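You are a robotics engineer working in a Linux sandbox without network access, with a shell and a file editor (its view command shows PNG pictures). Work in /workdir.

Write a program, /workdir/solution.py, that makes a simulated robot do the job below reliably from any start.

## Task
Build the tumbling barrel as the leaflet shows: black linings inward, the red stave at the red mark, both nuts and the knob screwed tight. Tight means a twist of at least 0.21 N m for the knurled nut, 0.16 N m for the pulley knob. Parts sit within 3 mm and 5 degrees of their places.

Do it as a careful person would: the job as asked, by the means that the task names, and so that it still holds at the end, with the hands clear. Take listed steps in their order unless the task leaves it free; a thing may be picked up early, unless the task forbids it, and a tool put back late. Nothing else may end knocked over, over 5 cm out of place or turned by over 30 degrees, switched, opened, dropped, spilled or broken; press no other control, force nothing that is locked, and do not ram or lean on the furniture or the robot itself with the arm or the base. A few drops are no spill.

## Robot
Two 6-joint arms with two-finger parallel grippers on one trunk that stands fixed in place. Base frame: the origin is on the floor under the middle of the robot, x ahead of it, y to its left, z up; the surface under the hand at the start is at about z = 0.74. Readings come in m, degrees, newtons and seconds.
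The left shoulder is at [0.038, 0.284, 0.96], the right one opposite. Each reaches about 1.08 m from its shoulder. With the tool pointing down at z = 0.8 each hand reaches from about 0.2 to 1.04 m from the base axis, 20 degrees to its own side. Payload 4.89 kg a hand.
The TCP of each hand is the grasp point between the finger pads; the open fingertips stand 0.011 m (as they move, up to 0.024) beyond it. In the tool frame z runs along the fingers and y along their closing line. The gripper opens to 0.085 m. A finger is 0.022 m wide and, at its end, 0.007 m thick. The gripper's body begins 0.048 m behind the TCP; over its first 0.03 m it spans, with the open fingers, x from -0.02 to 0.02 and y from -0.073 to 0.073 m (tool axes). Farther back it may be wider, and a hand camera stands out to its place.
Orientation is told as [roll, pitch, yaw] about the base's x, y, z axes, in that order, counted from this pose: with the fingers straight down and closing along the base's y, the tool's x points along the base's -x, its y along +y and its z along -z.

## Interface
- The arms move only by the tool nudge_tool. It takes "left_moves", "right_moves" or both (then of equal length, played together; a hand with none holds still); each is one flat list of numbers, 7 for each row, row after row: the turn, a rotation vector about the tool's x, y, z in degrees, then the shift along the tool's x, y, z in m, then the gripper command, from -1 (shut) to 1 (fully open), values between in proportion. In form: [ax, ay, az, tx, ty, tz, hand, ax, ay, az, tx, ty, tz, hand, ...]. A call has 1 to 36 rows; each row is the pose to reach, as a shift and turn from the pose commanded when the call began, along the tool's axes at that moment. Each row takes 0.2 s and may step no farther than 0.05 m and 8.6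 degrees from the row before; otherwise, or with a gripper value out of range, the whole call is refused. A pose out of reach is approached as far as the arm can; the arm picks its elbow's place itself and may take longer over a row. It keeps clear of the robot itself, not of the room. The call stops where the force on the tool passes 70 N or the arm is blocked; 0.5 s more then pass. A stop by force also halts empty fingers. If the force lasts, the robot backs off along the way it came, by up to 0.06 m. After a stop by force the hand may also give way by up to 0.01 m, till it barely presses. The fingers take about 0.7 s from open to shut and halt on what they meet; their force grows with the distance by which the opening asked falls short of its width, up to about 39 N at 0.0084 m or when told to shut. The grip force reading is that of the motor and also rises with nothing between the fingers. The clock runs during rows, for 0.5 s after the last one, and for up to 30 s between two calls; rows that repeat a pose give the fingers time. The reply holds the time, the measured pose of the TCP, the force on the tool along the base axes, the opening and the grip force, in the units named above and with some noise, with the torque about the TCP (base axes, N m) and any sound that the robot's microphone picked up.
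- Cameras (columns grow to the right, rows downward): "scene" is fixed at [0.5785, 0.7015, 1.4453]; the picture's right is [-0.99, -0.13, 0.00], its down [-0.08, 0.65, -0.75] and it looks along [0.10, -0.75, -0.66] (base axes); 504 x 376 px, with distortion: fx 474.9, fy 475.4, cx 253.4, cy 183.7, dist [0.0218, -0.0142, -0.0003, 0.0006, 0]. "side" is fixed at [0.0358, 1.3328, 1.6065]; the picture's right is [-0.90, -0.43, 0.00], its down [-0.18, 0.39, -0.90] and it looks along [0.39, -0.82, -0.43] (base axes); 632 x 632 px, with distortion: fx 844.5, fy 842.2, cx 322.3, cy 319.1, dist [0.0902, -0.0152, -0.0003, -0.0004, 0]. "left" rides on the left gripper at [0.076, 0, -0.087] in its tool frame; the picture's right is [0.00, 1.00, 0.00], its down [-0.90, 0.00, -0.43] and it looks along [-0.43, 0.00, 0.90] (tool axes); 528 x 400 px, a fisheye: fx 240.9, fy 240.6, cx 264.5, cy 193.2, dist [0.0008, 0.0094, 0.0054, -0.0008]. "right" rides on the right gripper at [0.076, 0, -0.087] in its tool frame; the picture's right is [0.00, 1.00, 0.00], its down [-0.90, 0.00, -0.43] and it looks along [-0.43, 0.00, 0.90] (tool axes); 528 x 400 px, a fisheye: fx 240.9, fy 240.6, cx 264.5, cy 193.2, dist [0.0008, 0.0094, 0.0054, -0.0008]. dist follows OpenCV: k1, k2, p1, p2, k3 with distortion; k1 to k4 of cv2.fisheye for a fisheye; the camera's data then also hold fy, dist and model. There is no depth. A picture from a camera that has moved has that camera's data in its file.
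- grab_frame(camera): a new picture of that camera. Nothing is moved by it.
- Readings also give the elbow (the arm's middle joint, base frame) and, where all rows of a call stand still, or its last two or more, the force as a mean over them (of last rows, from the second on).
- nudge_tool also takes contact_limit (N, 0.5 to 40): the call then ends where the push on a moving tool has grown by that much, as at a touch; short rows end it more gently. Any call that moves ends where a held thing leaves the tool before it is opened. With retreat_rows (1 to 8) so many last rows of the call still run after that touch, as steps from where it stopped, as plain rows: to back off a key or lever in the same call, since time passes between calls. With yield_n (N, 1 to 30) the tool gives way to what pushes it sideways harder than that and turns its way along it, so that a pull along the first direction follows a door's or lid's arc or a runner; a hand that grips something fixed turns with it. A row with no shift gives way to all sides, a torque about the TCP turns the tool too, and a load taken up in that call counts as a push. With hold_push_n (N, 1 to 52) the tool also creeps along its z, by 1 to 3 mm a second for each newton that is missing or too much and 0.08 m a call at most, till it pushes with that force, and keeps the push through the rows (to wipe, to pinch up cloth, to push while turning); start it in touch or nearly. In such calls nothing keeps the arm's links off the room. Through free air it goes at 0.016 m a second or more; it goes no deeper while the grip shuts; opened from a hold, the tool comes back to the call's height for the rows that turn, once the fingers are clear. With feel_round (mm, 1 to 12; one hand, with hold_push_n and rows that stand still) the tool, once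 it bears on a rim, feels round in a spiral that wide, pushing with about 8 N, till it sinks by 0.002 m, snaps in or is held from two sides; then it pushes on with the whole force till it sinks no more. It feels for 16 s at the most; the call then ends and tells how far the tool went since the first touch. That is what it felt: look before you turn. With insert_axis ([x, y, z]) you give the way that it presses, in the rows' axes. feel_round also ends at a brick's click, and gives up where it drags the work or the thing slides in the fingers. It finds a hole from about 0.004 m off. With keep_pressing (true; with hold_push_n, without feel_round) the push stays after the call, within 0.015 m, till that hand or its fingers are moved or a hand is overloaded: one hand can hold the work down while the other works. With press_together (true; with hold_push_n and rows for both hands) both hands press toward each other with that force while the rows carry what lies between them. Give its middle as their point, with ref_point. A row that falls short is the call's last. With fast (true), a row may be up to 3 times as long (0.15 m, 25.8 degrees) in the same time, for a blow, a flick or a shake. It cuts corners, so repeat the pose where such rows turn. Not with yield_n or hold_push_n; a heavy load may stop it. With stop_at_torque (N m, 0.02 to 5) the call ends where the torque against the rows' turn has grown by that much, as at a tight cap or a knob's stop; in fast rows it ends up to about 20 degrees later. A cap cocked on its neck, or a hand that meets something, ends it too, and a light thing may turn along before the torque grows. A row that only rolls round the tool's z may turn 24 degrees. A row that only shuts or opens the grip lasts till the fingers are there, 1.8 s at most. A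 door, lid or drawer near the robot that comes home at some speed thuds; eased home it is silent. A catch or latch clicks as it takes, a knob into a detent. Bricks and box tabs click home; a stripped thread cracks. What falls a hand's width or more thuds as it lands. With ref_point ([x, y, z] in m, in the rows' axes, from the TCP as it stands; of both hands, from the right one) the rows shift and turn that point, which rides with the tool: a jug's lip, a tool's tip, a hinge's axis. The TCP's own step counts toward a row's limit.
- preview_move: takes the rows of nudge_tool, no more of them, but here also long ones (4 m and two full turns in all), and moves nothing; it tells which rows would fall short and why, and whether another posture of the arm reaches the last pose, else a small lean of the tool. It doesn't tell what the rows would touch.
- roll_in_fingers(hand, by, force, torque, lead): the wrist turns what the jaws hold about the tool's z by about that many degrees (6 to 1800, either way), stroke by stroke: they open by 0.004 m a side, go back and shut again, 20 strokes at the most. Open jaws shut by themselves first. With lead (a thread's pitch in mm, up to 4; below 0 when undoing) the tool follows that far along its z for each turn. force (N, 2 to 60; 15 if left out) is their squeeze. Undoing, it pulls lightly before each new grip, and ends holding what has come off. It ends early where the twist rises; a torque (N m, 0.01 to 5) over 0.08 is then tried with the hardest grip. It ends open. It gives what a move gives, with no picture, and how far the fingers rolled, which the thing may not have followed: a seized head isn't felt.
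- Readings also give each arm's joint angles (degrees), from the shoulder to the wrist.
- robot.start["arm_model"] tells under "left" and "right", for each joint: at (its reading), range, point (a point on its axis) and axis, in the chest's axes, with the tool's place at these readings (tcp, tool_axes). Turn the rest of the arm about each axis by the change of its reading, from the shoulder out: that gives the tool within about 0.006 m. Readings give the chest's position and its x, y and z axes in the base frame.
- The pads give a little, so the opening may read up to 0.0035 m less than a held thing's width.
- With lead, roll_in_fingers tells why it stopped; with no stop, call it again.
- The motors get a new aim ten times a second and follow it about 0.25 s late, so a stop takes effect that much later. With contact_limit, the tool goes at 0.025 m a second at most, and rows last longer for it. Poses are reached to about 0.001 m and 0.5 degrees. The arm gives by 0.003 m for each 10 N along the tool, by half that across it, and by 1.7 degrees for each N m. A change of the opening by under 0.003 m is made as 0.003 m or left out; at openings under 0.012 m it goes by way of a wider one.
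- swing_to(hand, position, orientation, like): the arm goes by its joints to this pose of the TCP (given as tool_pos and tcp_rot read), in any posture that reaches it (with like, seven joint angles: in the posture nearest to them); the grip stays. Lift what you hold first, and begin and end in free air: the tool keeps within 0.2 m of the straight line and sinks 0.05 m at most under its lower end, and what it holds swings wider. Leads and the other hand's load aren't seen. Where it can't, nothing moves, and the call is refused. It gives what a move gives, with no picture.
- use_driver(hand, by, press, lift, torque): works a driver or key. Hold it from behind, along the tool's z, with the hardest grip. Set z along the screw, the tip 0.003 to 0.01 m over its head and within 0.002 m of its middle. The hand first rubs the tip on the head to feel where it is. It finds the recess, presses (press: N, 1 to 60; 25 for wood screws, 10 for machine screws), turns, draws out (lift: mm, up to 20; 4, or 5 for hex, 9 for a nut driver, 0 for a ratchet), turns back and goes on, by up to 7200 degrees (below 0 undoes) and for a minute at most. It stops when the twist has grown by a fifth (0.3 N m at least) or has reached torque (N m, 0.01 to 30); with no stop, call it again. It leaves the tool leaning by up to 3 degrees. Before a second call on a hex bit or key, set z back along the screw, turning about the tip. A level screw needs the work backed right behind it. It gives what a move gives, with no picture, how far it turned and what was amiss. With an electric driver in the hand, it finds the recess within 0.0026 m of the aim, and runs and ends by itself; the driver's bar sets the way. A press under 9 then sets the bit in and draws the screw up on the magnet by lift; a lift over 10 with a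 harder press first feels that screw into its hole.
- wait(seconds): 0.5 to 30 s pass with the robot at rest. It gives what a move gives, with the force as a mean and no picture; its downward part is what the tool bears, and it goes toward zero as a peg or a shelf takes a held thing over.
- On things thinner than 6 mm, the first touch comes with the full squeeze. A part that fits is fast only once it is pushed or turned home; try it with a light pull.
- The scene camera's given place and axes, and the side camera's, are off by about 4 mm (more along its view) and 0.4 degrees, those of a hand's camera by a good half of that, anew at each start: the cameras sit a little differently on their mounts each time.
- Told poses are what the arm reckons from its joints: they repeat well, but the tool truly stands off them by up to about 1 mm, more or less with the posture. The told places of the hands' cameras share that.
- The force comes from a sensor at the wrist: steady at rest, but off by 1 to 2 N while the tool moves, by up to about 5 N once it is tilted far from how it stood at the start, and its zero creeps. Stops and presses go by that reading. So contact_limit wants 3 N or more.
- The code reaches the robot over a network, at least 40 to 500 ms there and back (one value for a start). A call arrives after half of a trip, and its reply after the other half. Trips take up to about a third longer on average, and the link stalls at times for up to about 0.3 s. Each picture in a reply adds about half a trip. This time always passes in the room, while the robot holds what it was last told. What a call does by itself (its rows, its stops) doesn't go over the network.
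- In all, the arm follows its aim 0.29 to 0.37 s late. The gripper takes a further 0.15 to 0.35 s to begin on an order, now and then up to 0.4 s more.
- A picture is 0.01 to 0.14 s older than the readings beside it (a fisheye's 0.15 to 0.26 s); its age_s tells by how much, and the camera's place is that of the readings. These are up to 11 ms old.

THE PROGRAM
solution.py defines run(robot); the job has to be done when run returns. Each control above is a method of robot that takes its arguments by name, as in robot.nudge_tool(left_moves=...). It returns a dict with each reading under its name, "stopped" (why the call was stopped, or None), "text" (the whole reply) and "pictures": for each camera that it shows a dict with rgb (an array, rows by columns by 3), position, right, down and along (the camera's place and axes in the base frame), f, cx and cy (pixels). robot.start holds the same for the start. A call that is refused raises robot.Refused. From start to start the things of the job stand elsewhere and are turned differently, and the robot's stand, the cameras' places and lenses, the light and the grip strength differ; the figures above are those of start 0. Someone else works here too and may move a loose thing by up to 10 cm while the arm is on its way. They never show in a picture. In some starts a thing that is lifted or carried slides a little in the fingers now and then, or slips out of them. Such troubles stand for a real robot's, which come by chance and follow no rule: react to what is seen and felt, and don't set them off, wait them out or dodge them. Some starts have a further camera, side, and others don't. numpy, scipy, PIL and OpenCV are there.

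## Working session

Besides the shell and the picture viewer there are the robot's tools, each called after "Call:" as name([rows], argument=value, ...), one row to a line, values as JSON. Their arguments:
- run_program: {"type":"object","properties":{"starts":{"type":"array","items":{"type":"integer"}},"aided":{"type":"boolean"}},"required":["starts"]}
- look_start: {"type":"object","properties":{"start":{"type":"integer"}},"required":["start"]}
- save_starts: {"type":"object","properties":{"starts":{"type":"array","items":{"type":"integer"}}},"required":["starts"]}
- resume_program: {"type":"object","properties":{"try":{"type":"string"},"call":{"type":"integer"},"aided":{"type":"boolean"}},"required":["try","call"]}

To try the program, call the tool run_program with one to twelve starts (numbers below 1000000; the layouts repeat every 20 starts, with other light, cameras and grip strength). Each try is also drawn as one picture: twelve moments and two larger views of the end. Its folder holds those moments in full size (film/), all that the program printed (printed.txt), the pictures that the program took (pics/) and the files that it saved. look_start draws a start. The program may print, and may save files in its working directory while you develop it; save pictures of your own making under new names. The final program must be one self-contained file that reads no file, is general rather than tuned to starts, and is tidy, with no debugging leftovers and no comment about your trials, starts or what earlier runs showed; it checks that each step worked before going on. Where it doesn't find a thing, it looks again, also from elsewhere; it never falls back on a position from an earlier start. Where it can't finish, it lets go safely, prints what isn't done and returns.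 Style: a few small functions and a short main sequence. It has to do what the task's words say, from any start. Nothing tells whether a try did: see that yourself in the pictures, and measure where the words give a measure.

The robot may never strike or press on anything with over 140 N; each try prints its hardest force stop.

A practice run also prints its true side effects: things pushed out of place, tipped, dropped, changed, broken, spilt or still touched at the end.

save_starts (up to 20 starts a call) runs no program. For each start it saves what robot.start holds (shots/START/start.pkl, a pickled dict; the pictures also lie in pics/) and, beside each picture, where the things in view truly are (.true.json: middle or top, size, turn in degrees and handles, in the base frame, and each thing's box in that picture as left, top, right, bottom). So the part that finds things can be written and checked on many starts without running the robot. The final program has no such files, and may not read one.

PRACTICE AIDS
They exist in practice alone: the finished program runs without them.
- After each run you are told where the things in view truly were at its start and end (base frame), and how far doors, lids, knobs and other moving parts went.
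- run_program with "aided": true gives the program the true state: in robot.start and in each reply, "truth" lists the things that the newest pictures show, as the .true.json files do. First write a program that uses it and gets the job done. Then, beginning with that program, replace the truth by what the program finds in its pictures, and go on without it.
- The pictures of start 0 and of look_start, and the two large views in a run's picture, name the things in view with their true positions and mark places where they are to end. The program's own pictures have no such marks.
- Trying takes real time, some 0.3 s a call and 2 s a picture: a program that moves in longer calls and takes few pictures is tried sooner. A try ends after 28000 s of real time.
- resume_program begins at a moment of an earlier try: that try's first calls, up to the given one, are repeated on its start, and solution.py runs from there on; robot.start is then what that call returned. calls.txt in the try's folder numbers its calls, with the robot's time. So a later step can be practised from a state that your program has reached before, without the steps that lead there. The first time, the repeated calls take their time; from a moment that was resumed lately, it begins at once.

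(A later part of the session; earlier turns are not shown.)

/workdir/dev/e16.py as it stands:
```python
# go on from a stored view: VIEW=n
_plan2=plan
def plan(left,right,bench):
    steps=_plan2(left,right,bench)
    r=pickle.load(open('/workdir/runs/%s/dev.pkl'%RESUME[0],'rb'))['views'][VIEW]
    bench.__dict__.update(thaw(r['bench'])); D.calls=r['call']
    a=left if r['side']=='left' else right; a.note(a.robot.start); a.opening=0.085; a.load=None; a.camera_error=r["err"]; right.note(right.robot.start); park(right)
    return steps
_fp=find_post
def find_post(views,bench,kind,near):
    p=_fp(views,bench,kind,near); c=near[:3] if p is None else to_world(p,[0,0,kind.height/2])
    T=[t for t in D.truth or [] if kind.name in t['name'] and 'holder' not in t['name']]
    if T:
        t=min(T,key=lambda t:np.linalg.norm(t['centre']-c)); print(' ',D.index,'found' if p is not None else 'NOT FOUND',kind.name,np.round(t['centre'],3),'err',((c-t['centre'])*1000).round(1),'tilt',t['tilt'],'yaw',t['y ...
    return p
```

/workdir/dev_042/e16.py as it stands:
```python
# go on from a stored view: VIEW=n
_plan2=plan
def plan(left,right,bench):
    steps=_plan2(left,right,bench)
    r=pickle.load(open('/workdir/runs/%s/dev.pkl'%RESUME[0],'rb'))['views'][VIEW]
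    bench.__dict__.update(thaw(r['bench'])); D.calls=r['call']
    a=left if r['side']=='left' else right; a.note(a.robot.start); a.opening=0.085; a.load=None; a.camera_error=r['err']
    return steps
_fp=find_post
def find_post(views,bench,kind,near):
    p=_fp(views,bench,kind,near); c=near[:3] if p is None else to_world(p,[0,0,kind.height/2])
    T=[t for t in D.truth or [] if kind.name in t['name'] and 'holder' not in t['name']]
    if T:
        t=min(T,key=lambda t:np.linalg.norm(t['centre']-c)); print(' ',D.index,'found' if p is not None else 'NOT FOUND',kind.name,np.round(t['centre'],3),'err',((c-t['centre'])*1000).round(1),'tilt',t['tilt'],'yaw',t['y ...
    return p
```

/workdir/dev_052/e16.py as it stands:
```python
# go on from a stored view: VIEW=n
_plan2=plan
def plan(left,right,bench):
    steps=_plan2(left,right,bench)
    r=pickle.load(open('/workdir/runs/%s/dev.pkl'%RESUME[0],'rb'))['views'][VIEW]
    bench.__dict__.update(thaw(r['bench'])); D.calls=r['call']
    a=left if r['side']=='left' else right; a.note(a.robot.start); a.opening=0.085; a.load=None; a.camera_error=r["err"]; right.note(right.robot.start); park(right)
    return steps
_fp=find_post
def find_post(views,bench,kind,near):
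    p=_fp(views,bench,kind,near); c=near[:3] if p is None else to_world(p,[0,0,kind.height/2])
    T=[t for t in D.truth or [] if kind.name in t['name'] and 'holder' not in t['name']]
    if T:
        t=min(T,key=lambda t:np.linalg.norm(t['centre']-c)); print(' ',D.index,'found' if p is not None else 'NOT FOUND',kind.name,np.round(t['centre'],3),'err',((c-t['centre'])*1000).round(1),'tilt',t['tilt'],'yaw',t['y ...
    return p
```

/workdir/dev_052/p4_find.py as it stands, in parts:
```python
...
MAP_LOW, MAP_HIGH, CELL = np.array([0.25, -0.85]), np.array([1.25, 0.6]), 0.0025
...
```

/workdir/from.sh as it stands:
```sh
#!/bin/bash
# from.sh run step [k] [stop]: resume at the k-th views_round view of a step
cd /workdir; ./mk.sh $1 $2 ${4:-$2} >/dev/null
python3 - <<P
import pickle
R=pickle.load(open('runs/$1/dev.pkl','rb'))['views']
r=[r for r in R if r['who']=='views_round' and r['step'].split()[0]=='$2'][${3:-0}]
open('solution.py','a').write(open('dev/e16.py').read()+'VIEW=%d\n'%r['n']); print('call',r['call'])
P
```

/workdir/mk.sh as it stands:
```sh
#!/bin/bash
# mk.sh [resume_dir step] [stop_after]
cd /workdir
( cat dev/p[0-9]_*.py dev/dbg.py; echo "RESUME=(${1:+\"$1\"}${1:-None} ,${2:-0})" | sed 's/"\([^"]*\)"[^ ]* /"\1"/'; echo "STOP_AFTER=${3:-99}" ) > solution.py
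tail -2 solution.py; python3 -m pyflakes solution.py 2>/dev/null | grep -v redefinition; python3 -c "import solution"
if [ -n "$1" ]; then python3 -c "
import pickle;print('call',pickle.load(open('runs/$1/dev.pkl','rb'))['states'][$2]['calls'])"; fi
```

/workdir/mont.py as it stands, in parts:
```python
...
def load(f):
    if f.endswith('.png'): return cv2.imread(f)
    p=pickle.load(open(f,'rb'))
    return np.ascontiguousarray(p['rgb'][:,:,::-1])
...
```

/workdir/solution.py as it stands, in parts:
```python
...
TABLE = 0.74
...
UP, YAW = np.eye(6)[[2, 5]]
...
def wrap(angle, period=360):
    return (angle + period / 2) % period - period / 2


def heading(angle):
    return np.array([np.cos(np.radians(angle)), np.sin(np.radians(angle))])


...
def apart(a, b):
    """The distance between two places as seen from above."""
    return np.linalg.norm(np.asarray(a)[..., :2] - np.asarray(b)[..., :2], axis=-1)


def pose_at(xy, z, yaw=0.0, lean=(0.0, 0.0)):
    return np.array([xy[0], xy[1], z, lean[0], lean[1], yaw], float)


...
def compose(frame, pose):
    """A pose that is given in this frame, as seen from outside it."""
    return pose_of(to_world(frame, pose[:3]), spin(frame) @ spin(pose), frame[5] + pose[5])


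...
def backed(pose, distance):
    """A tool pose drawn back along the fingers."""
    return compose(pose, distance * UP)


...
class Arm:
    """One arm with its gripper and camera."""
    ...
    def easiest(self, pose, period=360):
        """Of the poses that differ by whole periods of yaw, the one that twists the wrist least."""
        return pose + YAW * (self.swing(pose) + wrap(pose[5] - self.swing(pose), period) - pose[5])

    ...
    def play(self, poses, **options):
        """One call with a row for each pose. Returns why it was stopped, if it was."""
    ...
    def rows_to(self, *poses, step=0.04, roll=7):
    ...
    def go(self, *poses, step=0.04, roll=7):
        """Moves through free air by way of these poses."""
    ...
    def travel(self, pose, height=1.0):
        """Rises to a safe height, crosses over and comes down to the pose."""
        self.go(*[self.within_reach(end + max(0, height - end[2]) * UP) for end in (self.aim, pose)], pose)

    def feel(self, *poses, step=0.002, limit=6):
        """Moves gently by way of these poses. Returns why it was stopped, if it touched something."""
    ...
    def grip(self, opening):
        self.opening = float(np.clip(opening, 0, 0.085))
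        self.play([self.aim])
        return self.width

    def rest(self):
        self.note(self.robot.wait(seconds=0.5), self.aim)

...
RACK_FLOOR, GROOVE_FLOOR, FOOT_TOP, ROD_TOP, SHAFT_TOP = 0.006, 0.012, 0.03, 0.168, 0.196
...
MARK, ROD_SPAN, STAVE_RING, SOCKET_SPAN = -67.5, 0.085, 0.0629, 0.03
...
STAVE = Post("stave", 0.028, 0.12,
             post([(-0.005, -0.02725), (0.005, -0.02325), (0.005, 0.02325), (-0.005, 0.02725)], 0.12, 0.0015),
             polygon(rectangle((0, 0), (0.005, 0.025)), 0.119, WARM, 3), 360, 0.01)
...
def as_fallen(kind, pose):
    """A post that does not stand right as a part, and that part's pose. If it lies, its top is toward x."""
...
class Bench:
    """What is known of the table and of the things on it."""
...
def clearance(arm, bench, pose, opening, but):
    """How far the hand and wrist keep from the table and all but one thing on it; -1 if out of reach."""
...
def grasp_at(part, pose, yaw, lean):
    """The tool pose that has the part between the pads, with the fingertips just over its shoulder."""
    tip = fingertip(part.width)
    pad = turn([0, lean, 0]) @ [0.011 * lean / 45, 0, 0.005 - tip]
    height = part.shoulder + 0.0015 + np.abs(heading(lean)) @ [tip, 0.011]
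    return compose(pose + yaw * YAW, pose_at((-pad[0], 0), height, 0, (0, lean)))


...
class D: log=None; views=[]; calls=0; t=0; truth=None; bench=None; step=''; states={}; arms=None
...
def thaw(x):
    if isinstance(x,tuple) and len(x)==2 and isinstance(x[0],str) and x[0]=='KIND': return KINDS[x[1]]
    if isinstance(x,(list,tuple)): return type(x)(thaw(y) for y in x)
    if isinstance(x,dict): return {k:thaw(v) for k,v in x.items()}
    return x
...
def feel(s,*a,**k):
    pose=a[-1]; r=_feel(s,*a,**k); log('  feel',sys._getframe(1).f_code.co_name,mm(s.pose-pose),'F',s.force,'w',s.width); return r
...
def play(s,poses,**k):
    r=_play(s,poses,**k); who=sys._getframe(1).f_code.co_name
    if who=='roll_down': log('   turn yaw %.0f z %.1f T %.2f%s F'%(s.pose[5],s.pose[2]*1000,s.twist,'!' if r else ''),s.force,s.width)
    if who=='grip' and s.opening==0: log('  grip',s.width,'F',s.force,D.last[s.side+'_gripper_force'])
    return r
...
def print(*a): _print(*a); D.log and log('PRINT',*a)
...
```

View /workdir/runs/054_start54/film.png

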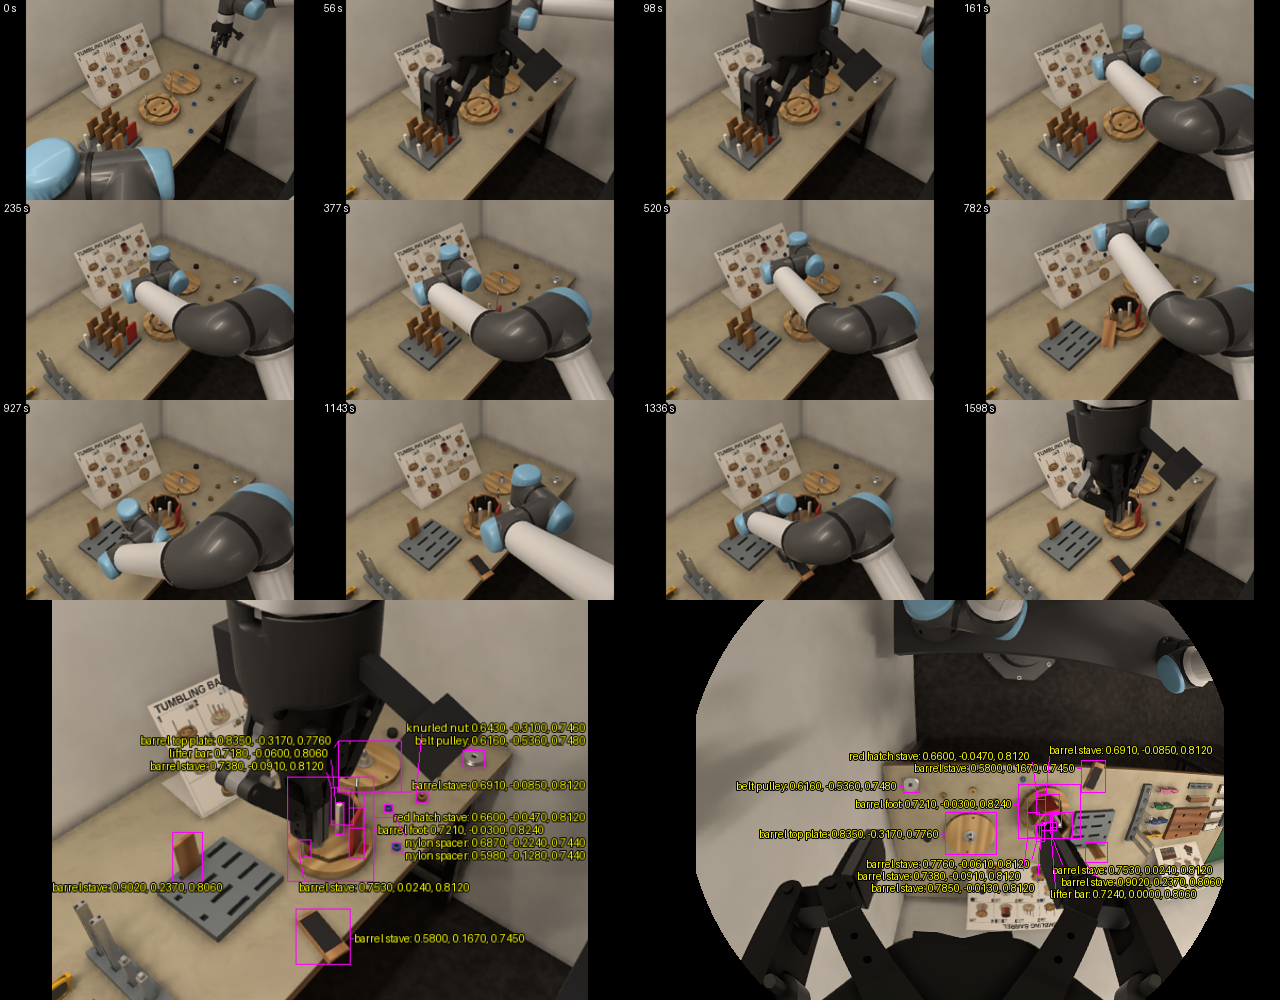

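```bash
cd /workdir; cat > dev/e21.py <<'E'
def truth(arm,near):
    arm.robot.grab_frame(camera=arm.side)
    T=[t for t in D.truth or [] if 'stave' in t['name'] and 'holder' not in t['name']]
    return min(T,key=lambda t:apart(t['centre'],near))
def retake_post(arm,bench,seat):
    near=np.array([.585,.168,.74,0,0,0])
    kind=as_fallen(STAVE,pose_at((0,0),0,0,(0,90)))[0]
    for lean,dz,shut,x in VARIANTS:
        arm.opening=.072; arm.go(arm.aim+.03*UP) if arm.aim[2]<.85 else None
        t=truth(arm,near); near=pose_at(t['centre'],TABLE); end=pose_at(near,TABLE,wrap(t['yaw']+90-165)//180*0+165+wrap(t['yaw']+90-165,180))
        g=arm.easiest(grasp_at(kind,compose(end,pose_at((x,0),0)),0,lean))
        arm.travel(backed(g,.04),.86); arm.feel(g+dz*UP,step=.005,limit=8); f0=arm.force
        w=arm.grip(shut); f1=arm.force; F=D.last['left_gripper_force']; z=truth(arm,near)['centre'][2]
        a=arm.aim; arm.play(arm.rows_to(a+.012*UP,step=.004)); arm.rest(); t=truth(arm,near)
        print('lean',lean,'dz',dz,'shut',shut,'x',x,'w',w,'F',F,'dFz %.1f'%(f1-f0)[2],'z',z,'->',t['centre'][2],'tilt',t['tilt'],'w',arm.width)
        if arm.width>.045: arm.go(a,step=.004)
        arm.grip(.072)
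    raise KeyboardInterrupt
E
./from.sh 054_start54 11 24; cat dev/e21.py >> solution.py; echo "VARIANTS=[(45,0,0,.004),(45,-.0015,0,.004),(45,-.003,0,.004),(45,.0015,0,.004),(45,0,.051,.004),(30,0,0,.004),(30,-.0015,0,.004),(15,0,0,0),(0,0,0,0),(0,-.0015,0,0),(0,-.003,0,0),(45,0,0,.004),(45,0,0,.02),(45,0,0,-.01)]" >> solution.py
```

```text
call 507
```

Call:
resume_program(try="054_start54", call=507, aided=true)

```text
start 54: the program ran to its end; ended at 1417 s after 196 calls; force stops 0; side effects: none; picture: runs/055_start54/film.png
truly, at the start (base frame, m): barrel foot middle [0.796, -0.078, 0.824], turned -93.0 degrees; barrel stave middle [0.752, 0.233, 0.806], turned 91.0 degrees; barrel stave middle [0.802, 0.234, 0.806], turned 91.0 degrees; barrel stave middle [0.852, 0.236, 0.806], turned 91.0 degrees; barrel stave middle [0.902, 0.237, 0.806], turned 91.0 degrees; red hatch stave middle [0.755, 0.153, 0.806], turned 91.0 degrees; barrel stave middle [0.805, 0.154, 0.806], turned 91.0 degrees; barrel stave middle [0.854, 0.156, 0.806], turned 91.0 degrees; barrel stave middle [0.904, 0.157, 0.806], turned 91.0 degrees; lifter bar middle [0.786, 0.299, 0.8], turned -89.0 degrees; lifter bar middle [0.866, 0.301, 0.8], turned -89.0 degrees; barrel top plate middle [0.835, -0.317, 0.776], turned -7.0 degrees; nylon spacer middle [0.687, -0.224, 0.744], turned 72.0 degrees; nylon spacer middle [0.598, -0.068, 0.744], turned -76.0 degrees; belt pulley middle [0.616, -0.536, 0.748], turned 4.0 degrees; knurled nut middle [0.643, -0.31, 0.746], turned 146.0 degrees
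truly, at the end (base frame, m): barrel foot middle [0.721, -0.03, 0.824], turned -97.0 degrees; barrel stave middle [0.776, -0.061, 0.812], turned -120.0 degrees; barrel stave middle [0.753, 0.024, 0.812], turned -29.0 degrees; barrel stave middle [0.586, 0.168, 0.745], turned -105.0 degrees; barrel stave middle [0.902, 0.237, 0.806], turned 91.0 degrees; red hatch stave middle [0.66, -0.047, 0.812], turned 106.0 degrees; barrel stave middle [0.691, -0.085, 0.812], turned 151.0 degrees; barrel stave middle [0.738, -0.091, 0.812], turned -164.0 degrees; barrel stave middle [0.785, -0.013, 0.812], turned -74.0 degrees; lifter bar middle [0.724, 0.0, 0.806], turned -97.0 degrees; lifter bar middle [0.718, -0.06, 0.806], turned -97.0 degrees; barrel top plate middle [0.835, -0.317, 0.776], turned -7.0 degrees; nylon spacer middle [0.687, -0.224, 0.744], turned 72.0 degrees; nylon spacer middle [0.598, -0.128, 0.744], turned -77.0 degrees; belt pulley middle [0.616, -0.536, 0.748], turned 4.0 degrees; knurled nut middle [0.643, -0.31, 0.746], turned 146.0 degrees
Trouble with a stave: the left arm cannot reach [  0.552   0.177   0.792 -11.647 -43.467 165.   ].
Trouble with a stave: the left arm cannot reach [  0.552   0.177   0.792 -11.647 -43.467 165.   ].
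Trouble with a stave: the left arm cannot reach [  0.552   0.177   0.792 -11.647 -43.467 165.   ].
Trouble with a stave: the left arm cannot reach [  0.552   0.177   0.792 -11.647 -43.467 165.   ].
Trouble with a stave: the left arm cannot reach [  0.552   0.177   0.792 -11.647 -43.467 165.   ].
Trouble with a stave: the left arm cannot reach [  0.552   0.177   0.792 -11.647 -43.467 165.   ].
Trouble with a stave: the left arm cannot reach [  0.552   0.177   0.792 -11.647 -43.467 165.   ].
Trouble with a stave: the left arm cannot reach [  0.552   0.177   0.792 -11.647 -43.467 165.   ].
Trouble with a stave: the left arm cannot reach [  0.552   0.177   0.792 -11.647 -43.467 165.   ].
Trouble with a stave: the left arm cannot reach [  0.552   0.177   0.792 -11.647 -43.467 165.   ].
Not done: a stave, a stave, clearing the left hand, the top plate, the spacer, the spacer, the nut, the nut, tightening the nut, tightening the nut, tightening the nut, tightening the nut, tightening the nut, the pulley, the knob, tightening the knob, tightening the knob, clearing the right hand.
calls 703 t 1416.8 views 36
```

```bash
cd /workdir; sed -i "s/wrap(t\['yaw'\]+90-165)\/\/180\*0+165+wrap(t\['yaw'\]+90-165,180)/-15+wrap(t['yaw']+90+15,180)/" dev/e21.py; grep -n "end=" dev/e21.py
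./from.sh 054_start54 11 24; cat dev/e21.py >> solution.py; echo "VARIANTS=[(45,0,0,.004),(45,-.0015,0,.004),(45,-.003,0,.004),(45,.0015,0,.004),(45,0,.051,.004),(30,0,0,.004),(30,-.0015,0,.004),(15,0,0,0),(0,0,0,0),(0,-.0015,0,0),(0,-.003,0,0),(45,0,0,.004),(45,0,0,.02),(45,0,0,-.01)]" >> solution.py
```

```text
10:        t=truth(arm,near); near=pose_at(t['centre'],TABLE); end=pose_at(near,TABLE,-15+wrap(t['yaw']+90+15,180))
call 507
```

Call:
resume_program(try="054_start54", call=507, aided=true)

```text
start 54: the program ran to its end; ended at 1300 s after 142 calls; force stops 0; side effects: none; picture: runs/056_start54/film.png
truly, at the start (base frame, m): barrel foot middle [0.796, -0.078, 0.824], turned -93.0 degrees; barrel stave middle [0.752, 0.233, 0.806], turned 91.0 degrees; barrel stave middle [0.802, 0.234, 0.806], turned 91.0 degrees; barrel stave middle [0.852, 0.236, 0.806], turned 91.0 degrees; barrel stave middle [0.902, 0.237, 0.806], turned 91.0 degrees; red hatch stave middle [0.755, 0.153, 0.806], turned 91.0 degrees; barrel stave middle [0.805, 0.154, 0.806], turned 91.0 degrees; barrel stave middle [0.854, 0.156, 0.806], turned 91.0 degrees; barrel stave middle [0.904, 0.157, 0.806], turned 91.0 degrees; lifter bar middle [0.786, 0.299, 0.8], turned -89.0 degrees; lifter bar middle [0.866, 0.301, 0.8], turned -89.0 degrees; barrel top plate middle [0.835, -0.317, 0.776], turned -7.0 degrees; nylon spacer middle [0.687, -0.224, 0.744], turned 72.0 degrees; nylon spacer middle [0.598, -0.068, 0.744], turned -76.0 degrees; belt pulley middle [0.616, -0.536, 0.748], turned 4.0 degrees; knurled nut middle [0.643, -0.31, 0.746], turned 146.0 degrees
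truly, at the end (base frame, m): barrel foot middle [0.721, -0.03, 0.824], turned -97.0 degrees; barrel stave middle [0.776, -0.061, 0.812], turned -120.0 degrees; barrel stave middle [0.753, 0.024, 0.812], turned -29.0 degrees; barrel stave middle [0.577, 0.165, 0.745], turned -105.0 degrees; barrel stave middle [0.902, 0.237, 0.806], turned 91.0 degrees; red hatch stave middle [0.66, -0.047, 0.812], turned 106.0 degrees; barrel stave middle [0.691, -0.085, 0.812], turned 151.0 degrees; barrel stave middle [0.738, -0.091, 0.812], turned -164.0 degrees; barrel stave middle [0.785, -0.013, 0.812], turned -74.0 degrees; lifter bar middle [0.724, 0.0, 0.806], turned -97.0 degrees; lifter bar middle [0.718, -0.06, 0.806], turned -97.0 degrees; barrel top plate middle [0.835, -0.317, 0.776], turned -7.0 degrees; nylon spacer middle [0.687, -0.224, 0.744], turned 72.0 degrees; nylon spacer middle [0.598, -0.128, 0.744], turned -77.0 degrees; belt pulley middle [0.616, -0.536, 0.748], turned 4.0 degrees; knurled nut middle [0.643, -0.31, 0.746], turned 146.0 degrees
lean 45 dz 0 shut 0 x 0.004 w 0.0528 F 28.3 dFz 0.7 z 0.745 -> 0.745 tilt 90 w 0.0
lean 45 dz -0.0015 shut 0 x 0.004 w 0.0536 F 28.7 dFz 3.1 z 0.745 -> 0.745 tilt 90 w 0.0
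lean 45 dz -0.003 shut 0 x 0.004 w 0.0536 F 28.5 dFz 5.0 z 0.745 -> 0.745 tilt 90 w 0.0
lean 45 dz 0.0015 shut 0 x 0.004 w 0.0514 F 28.8 dFz -0.1 z 0.745 -> 0.745 tilt 90 w 0.0
lean 45 dz 0 shut 0.051 x 0.004 w 0.0528 F 27.9 dFz 0.1 z 0.745 -> 0.745 tilt 90 w 0.0508
lean 30 dz 0 shut 0 x 0.004 w 0.0525 F 28.5 dFz 0.3 z 0.745 -> 0.745 tilt 90 w 0.0
lean 30 dz -0.0015 shut 0 x 0.004 w 0.0532 F 28.9 dFz 3.4 z 0.745 -> 0.745 tilt 90 w 0.0
lean 15 dz 0 shut 0 x 0 w 0.0525 F 29.0 dFz 2.5 z 0.745 -> 0.745 tilt 90 w 0.0
lean 0 dz 0 shut 0 x 0 w 0.0525 F 28.5 dFz 2.7 z 0.745 -> 0.745 tilt 90 w 0.0
lean 0 dz -0.0015 shut 0 x 0 w 0.0532 F 28.8 dFz 2.2 z 0.745 -> 0.745 tilt 90 w 0.0
lean 0 dz -0.003 shut 0 x 0 w 0.0532 F 28.3 dFz 6.8 z 0.745 -> 0.745 tilt 90 w 0.0458
lean 45 dz 0 shut 0 x 0.004 w 0.0532 F 28.1 dFz 1.0 z 0.745 -> 0.745 tilt 90 w 0.0
lean 45 dz 0 shut 0 x 0.02 w 0.0525 F 28.8 dFz 3.0 z 0.745 -> 0.745 tilt 90 w 0.0
lean 45 dz 0 shut 0 x -0.01 w 0.0532 F 28.6 dFz 0.1 z 0.745 -> 0.745 tilt 90 w 0.0
dev stop
calls 649 t 1299.9 views 0
```

```bash
cd /workdir; cat dev/p[0-9]_*.py > /tmp/sol.py; cat > f58.py <<'E'
import sys,pickle,glob,numpy as np,cv2
sys.path.insert(0,'/tmp'); from sol import *
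ims=[]
for r in sorted(glob.glob('runs/054_start*'))+sorted(glob.glob('runs/052_start4[2-9]')):
    b=pickle.load(open(r+'/dev.pkl','rb'))['states'][3]['bench']; m=b['ever_bare']
    xs=MAP_LOW[0]+CELL*m.argmax(0); ys=MAP_LOW[1]+CELL*np.arange(m.shape[1])
    print(r[5:],'front %.3f wall %.3f'%(b['front'],b['wall']),' '.join('%.0f'%(1000*np.median(xs[abs(ys-y)<.02])) for y in np.arange(-.4,.56,.1)))
    ims.append(cv2.resize(np.uint8(m*255),None,fx=.6,fy=.6,interpolation=cv2.INTER_AREA))
cv2.imwrite('v/bare.png',np.vstack([np.hstack(ims[i:i+4]) for i in range(0,20,4)]))
E
python3 f58.py
```

```text
054_start50 front 0.438 wall -0.590 445 445 440 440 440 440 440 438 438 438
054_start51 front 0.393 wall -0.595 392 392 392 392 392 392 392 397 397 397
054_start52 front 0.540 wall -0.650 538 540 540 540 542 542 542 542 540 540
054_start53 front 0.393 wall -0.645 395 395 392 392 392 392 392 392 395 395
054_start54 front 0.542 wall -0.655 545 542 542 548 545 548 548 545 545 545
054_start55 front 0.490 wall -0.595 492 492 490 492 492 492 490 492 492 492
054_start56 front 0.540 wall -0.603 540 540 542 542 545 545 541 540 545 545
054_start57 front 0.490 wall -0.603 492 492 492 492 492 492 490 492 492 491
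054_start58 front 0.393 wall -0.593 395 395 395 395 392 392 395 392 392 394
054_start59 front 0.593 wall -0.603 592 591 595 592 592 595 595 595 592 592
054_start60 front 0.535 wall -0.660 541 535 535 535 540 540 542 540 542 542
054_start61 front 0.538 wall -0.595 538 541 542 542 542 540 540 540 542 540
052_start42 front 0.395 wall -0.690 397 395 395 395 395 395 395 395 395 395
052_start43 front 0.492 wall -0.593 492 492 492 495 492 495 492 492 492 492
052_start44 front 0.590 wall -0.607 585 590 591 592 592 592 592 592 595 595
052_start45 front 0.395 wall -0.597 395 397 395 397 397 397 397 397 397 395
052_start46 front 0.492 wall -0.593 492 492 492 492 492 492 492 492 492 492
052_start47 front 0.590 wall -0.593 588 588 592 590 592 592 592 592 592 590
052_start48 front 0.535 wall -0.698 540 535 556 540 540 540 540 542 542 542
052_start49 front 0.438 wall -0.645 440 440 440 440 440 438 438 440 440 440
```

View /workdir/v/bare.png

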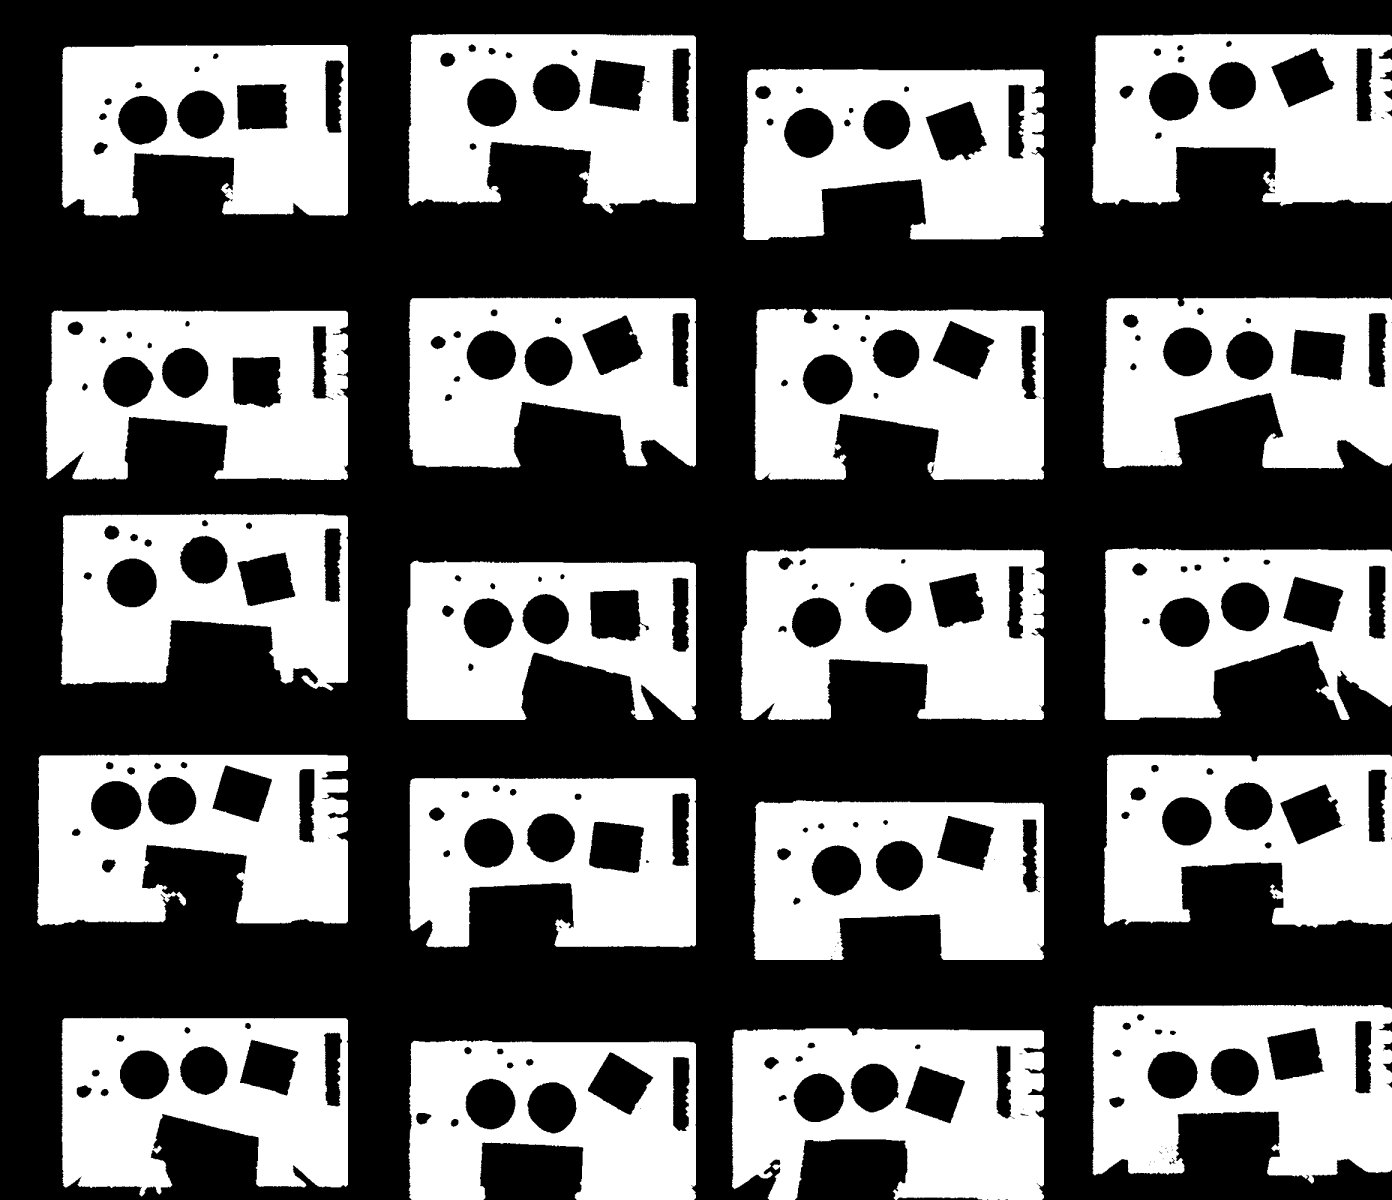

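```bash
cd /workdir; sed -i 's/arm.feel(g+dz\*UP,step=.005,limit=8)/arm.feel(g,step=.005,limit=8); arm.go(g+dz*UP,step=.002)/' dev/e21.py
./from.sh 054_start54 11 24; cat dev/e21.py >> solution.py; echo "VARIANTS=[(45,-.0045,0,.004),(45,-.006,0,.004),(0,-.0045,0,0),(0,-.006,0,0)]" >> solution.py
```

```text
call 507
```

Call:
resume_program(try="054_start54", call=507, aided=true)

```text
start 54: the program ran to its end; ended at 1158 s after 48 calls; force stops 0; side effects: none; picture: runs/057_start54/film.png
truly, at the start (base frame, m): barrel foot middle [0.796, -0.078, 0.824], turned -93.0 degrees; barrel stave middle [0.752, 0.233, 0.806], turned 91.0 degrees; barrel stave middle [0.802, 0.234, 0.806], turned 91.0 degrees; barrel stave middle [0.852, 0.236, 0.806], turned 91.0 degrees; barrel stave middle [0.902, 0.237, 0.806], turned 91.0 degrees; red hatch stave middle [0.755, 0.153, 0.806], turned 91.0 degrees; barrel stave middle [0.805, 0.154, 0.806], turned 91.0 degrees; barrel stave middle [0.854, 0.156, 0.806], turned 91.0 degrees; barrel stave middle [0.904, 0.157, 0.806], turned 91.0 degrees; lifter bar middle [0.786, 0.299, 0.8], turned -89.0 degrees; lifter bar middle [0.866, 0.301, 0.8], turned -89.0 degrees; barrel top plate middle [0.835, -0.317, 0.776], turned -7.0 degrees; nylon spacer middle [0.687, -0.224, 0.744], turned 72.0 degrees; nylon spacer middle [0.598, -0.068, 0.744], turned -76.0 degrees; belt pulley middle [0.616, -0.536, 0.748], turned 4.0 degrees; knurled nut middle [0.643, -0.31, 0.746], turned 146.0 degrees
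truly, at the end (base frame, m): barrel foot middle [0.721, -0.03, 0.824], turned -97.0 degrees; barrel stave middle [0.776, -0.061, 0.812], turned -120.0 degrees; barrel stave middle [0.753, 0.024, 0.812], turned -29.0 degrees; barrel stave middle [0.587, 0.182, 0.745], turned -105.0 degrees; barrel stave middle [0.902, 0.237, 0.806], turned 91.0 degrees; red hatch stave middle [0.66, -0.047, 0.812], turned 106.0 degrees; barrel stave middle [0.691, -0.085, 0.812], turned 151.0 degrees; barrel stave middle [0.738, -0.091, 0.812], turned -164.0 degrees; barrel stave middle [0.785, -0.013, 0.812], turned -74.0 degrees; lifter bar middle [0.724, 0.0, 0.806], turned -97.0 degrees; lifter bar middle [0.718, -0.06, 0.806], turned -97.0 degrees; barrel top plate middle [0.835, -0.317, 0.776], turned -7.0 degrees; nylon spacer middle [0.687, -0.224, 0.744], turned 72.0 degrees; nylon spacer middle [0.598, -0.128, 0.744], turned -77.0 degrees; belt pulley middle [0.616, -0.536, 0.748], turned 4.0 degrees; knurled nut middle [0.643, -0.31, 0.746], turned 146.0 degrees
lean 45 dz -0.0045 shut 0 x 0.004 w 0.0536 F 28.6 dFz 9.2 z 0.745 -> 0.745 tilt 90 w 0.0469
lean 45 dz -0.006 shut 0 x 0.004 w 0.0536 F 23.8 dFz 9.3 z 0.745 -> 0.745 tilt 90 w 0.0483
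lean 0 dz -0.0045 shut 0 x 0 w 0.0532 F 28.3 dFz 9.5 z 0.745 -> 0.745 tilt 90 w 0.0469
lean 0 dz -0.006 shut 0 x 0 w 0.0536 F 28.2 dFz 13.1 z 0.745 -> 0.745 tilt 90 w 0.0479
dev stop
calls 555 t 1157.3 views 0
```

```bash
cd /workdir; ./mk.sh >/dev/null; cp solution.py /tmp/sol.py; cat > f59.py <<'E'
import sys,pickle,glob,numpy as np
sys.path.insert(0,'/tmp'); from sol import *
def load(run,step,view=None):
    P=pickle.load(open('runs/%s/dev.pkl'%run,'rb')); st=thaw(P['states'][step]); b=Bench(); b.__dict__.update(st['bench'])
    if view is not None: b.__dict__.update(thaw(P['views'][view]['bench']))
    arms=[]
    for d in st['arms']: a=Arm.__new__(Arm); a.__dict__.update(d); arms.append(a)
    D.log=open('/dev/null','w'); return P,b,arms
if __name__=='__main__':
    P,b,(L,R)=load('054_start54',11,64)
    def rooms(pose,kind=STAVE): return [[round(1000*clearance(L,b,backed(L.easiest(compose(pose,pose_at((0,0),kind.height-.011,s))),k),kind.width+.016,pose)) for k in (0,.03,.06)] for s in (-90,90)]
    print(rooms(np.array([.6932,.1264,.7418,27.3,12.9,-64.6])))
    print(rooms(np.array([.6929,.1266,.7424,33.1,16,-65.5])))
    for a in MARK+45*np.array([6,7]):
        print('seat',rooms(compose(b.foot,pose_at(STAVE_RING*heading(a),GROOVE_FLOOR,a+180))),rooms(compose(b.foot,pose_at((STAVE_RING+.02)*heading(a),FOOT_TOP,a+180))))
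    print([ (r['n'],r['call'],r['who']) for r in P['views'] if 330<r['call']<400], b.foot)
    import cv2
    ims=[cv2.imdecode(np.frombuffer(P['views'][i]['png'],np.uint8),1) for i in (61,62,63,64,65,70)]
    cv2.imwrite('v/a.png',np.vstack([np.hstack(ims[:3]),np.hstack(ims[3:])]))
E
python3 f59.py
```

```text
[[-15, -18, -15], [-15, -18, -15]]
[[-19, -16, -1000], [-19, -16, -1000]]
seat [[-3, 10, 15], [-3, 10, 15]] [[9, 18, 23], [9, 18, 23]]
seat [[13, 16, 33], [13, 16, 33]] [[9, 20, 46], [9, 20, 46]]
[(60, 332, 'measure_rack'), (61, 337, 'views_round'), (62, 340, 'views_round'), (63, 345, 'views_round'), (64, 348, 'views_round'), (65, 351, 'views_round'), (66, 363, 'measure_barrel'), (67, 366, 'measure_barrel'), (68, 371, 'measure_barrel'), (69, 376, 'measure_rack'), (70, 381, 'views_round'), (71, 384, 'views_round'), (72, 389, 'views_round'), (73, 394, 'views_round'), (74, 399, 'views_round')] [  0.7132  -0.0192   0.74     0.       0.     267.1463]
```

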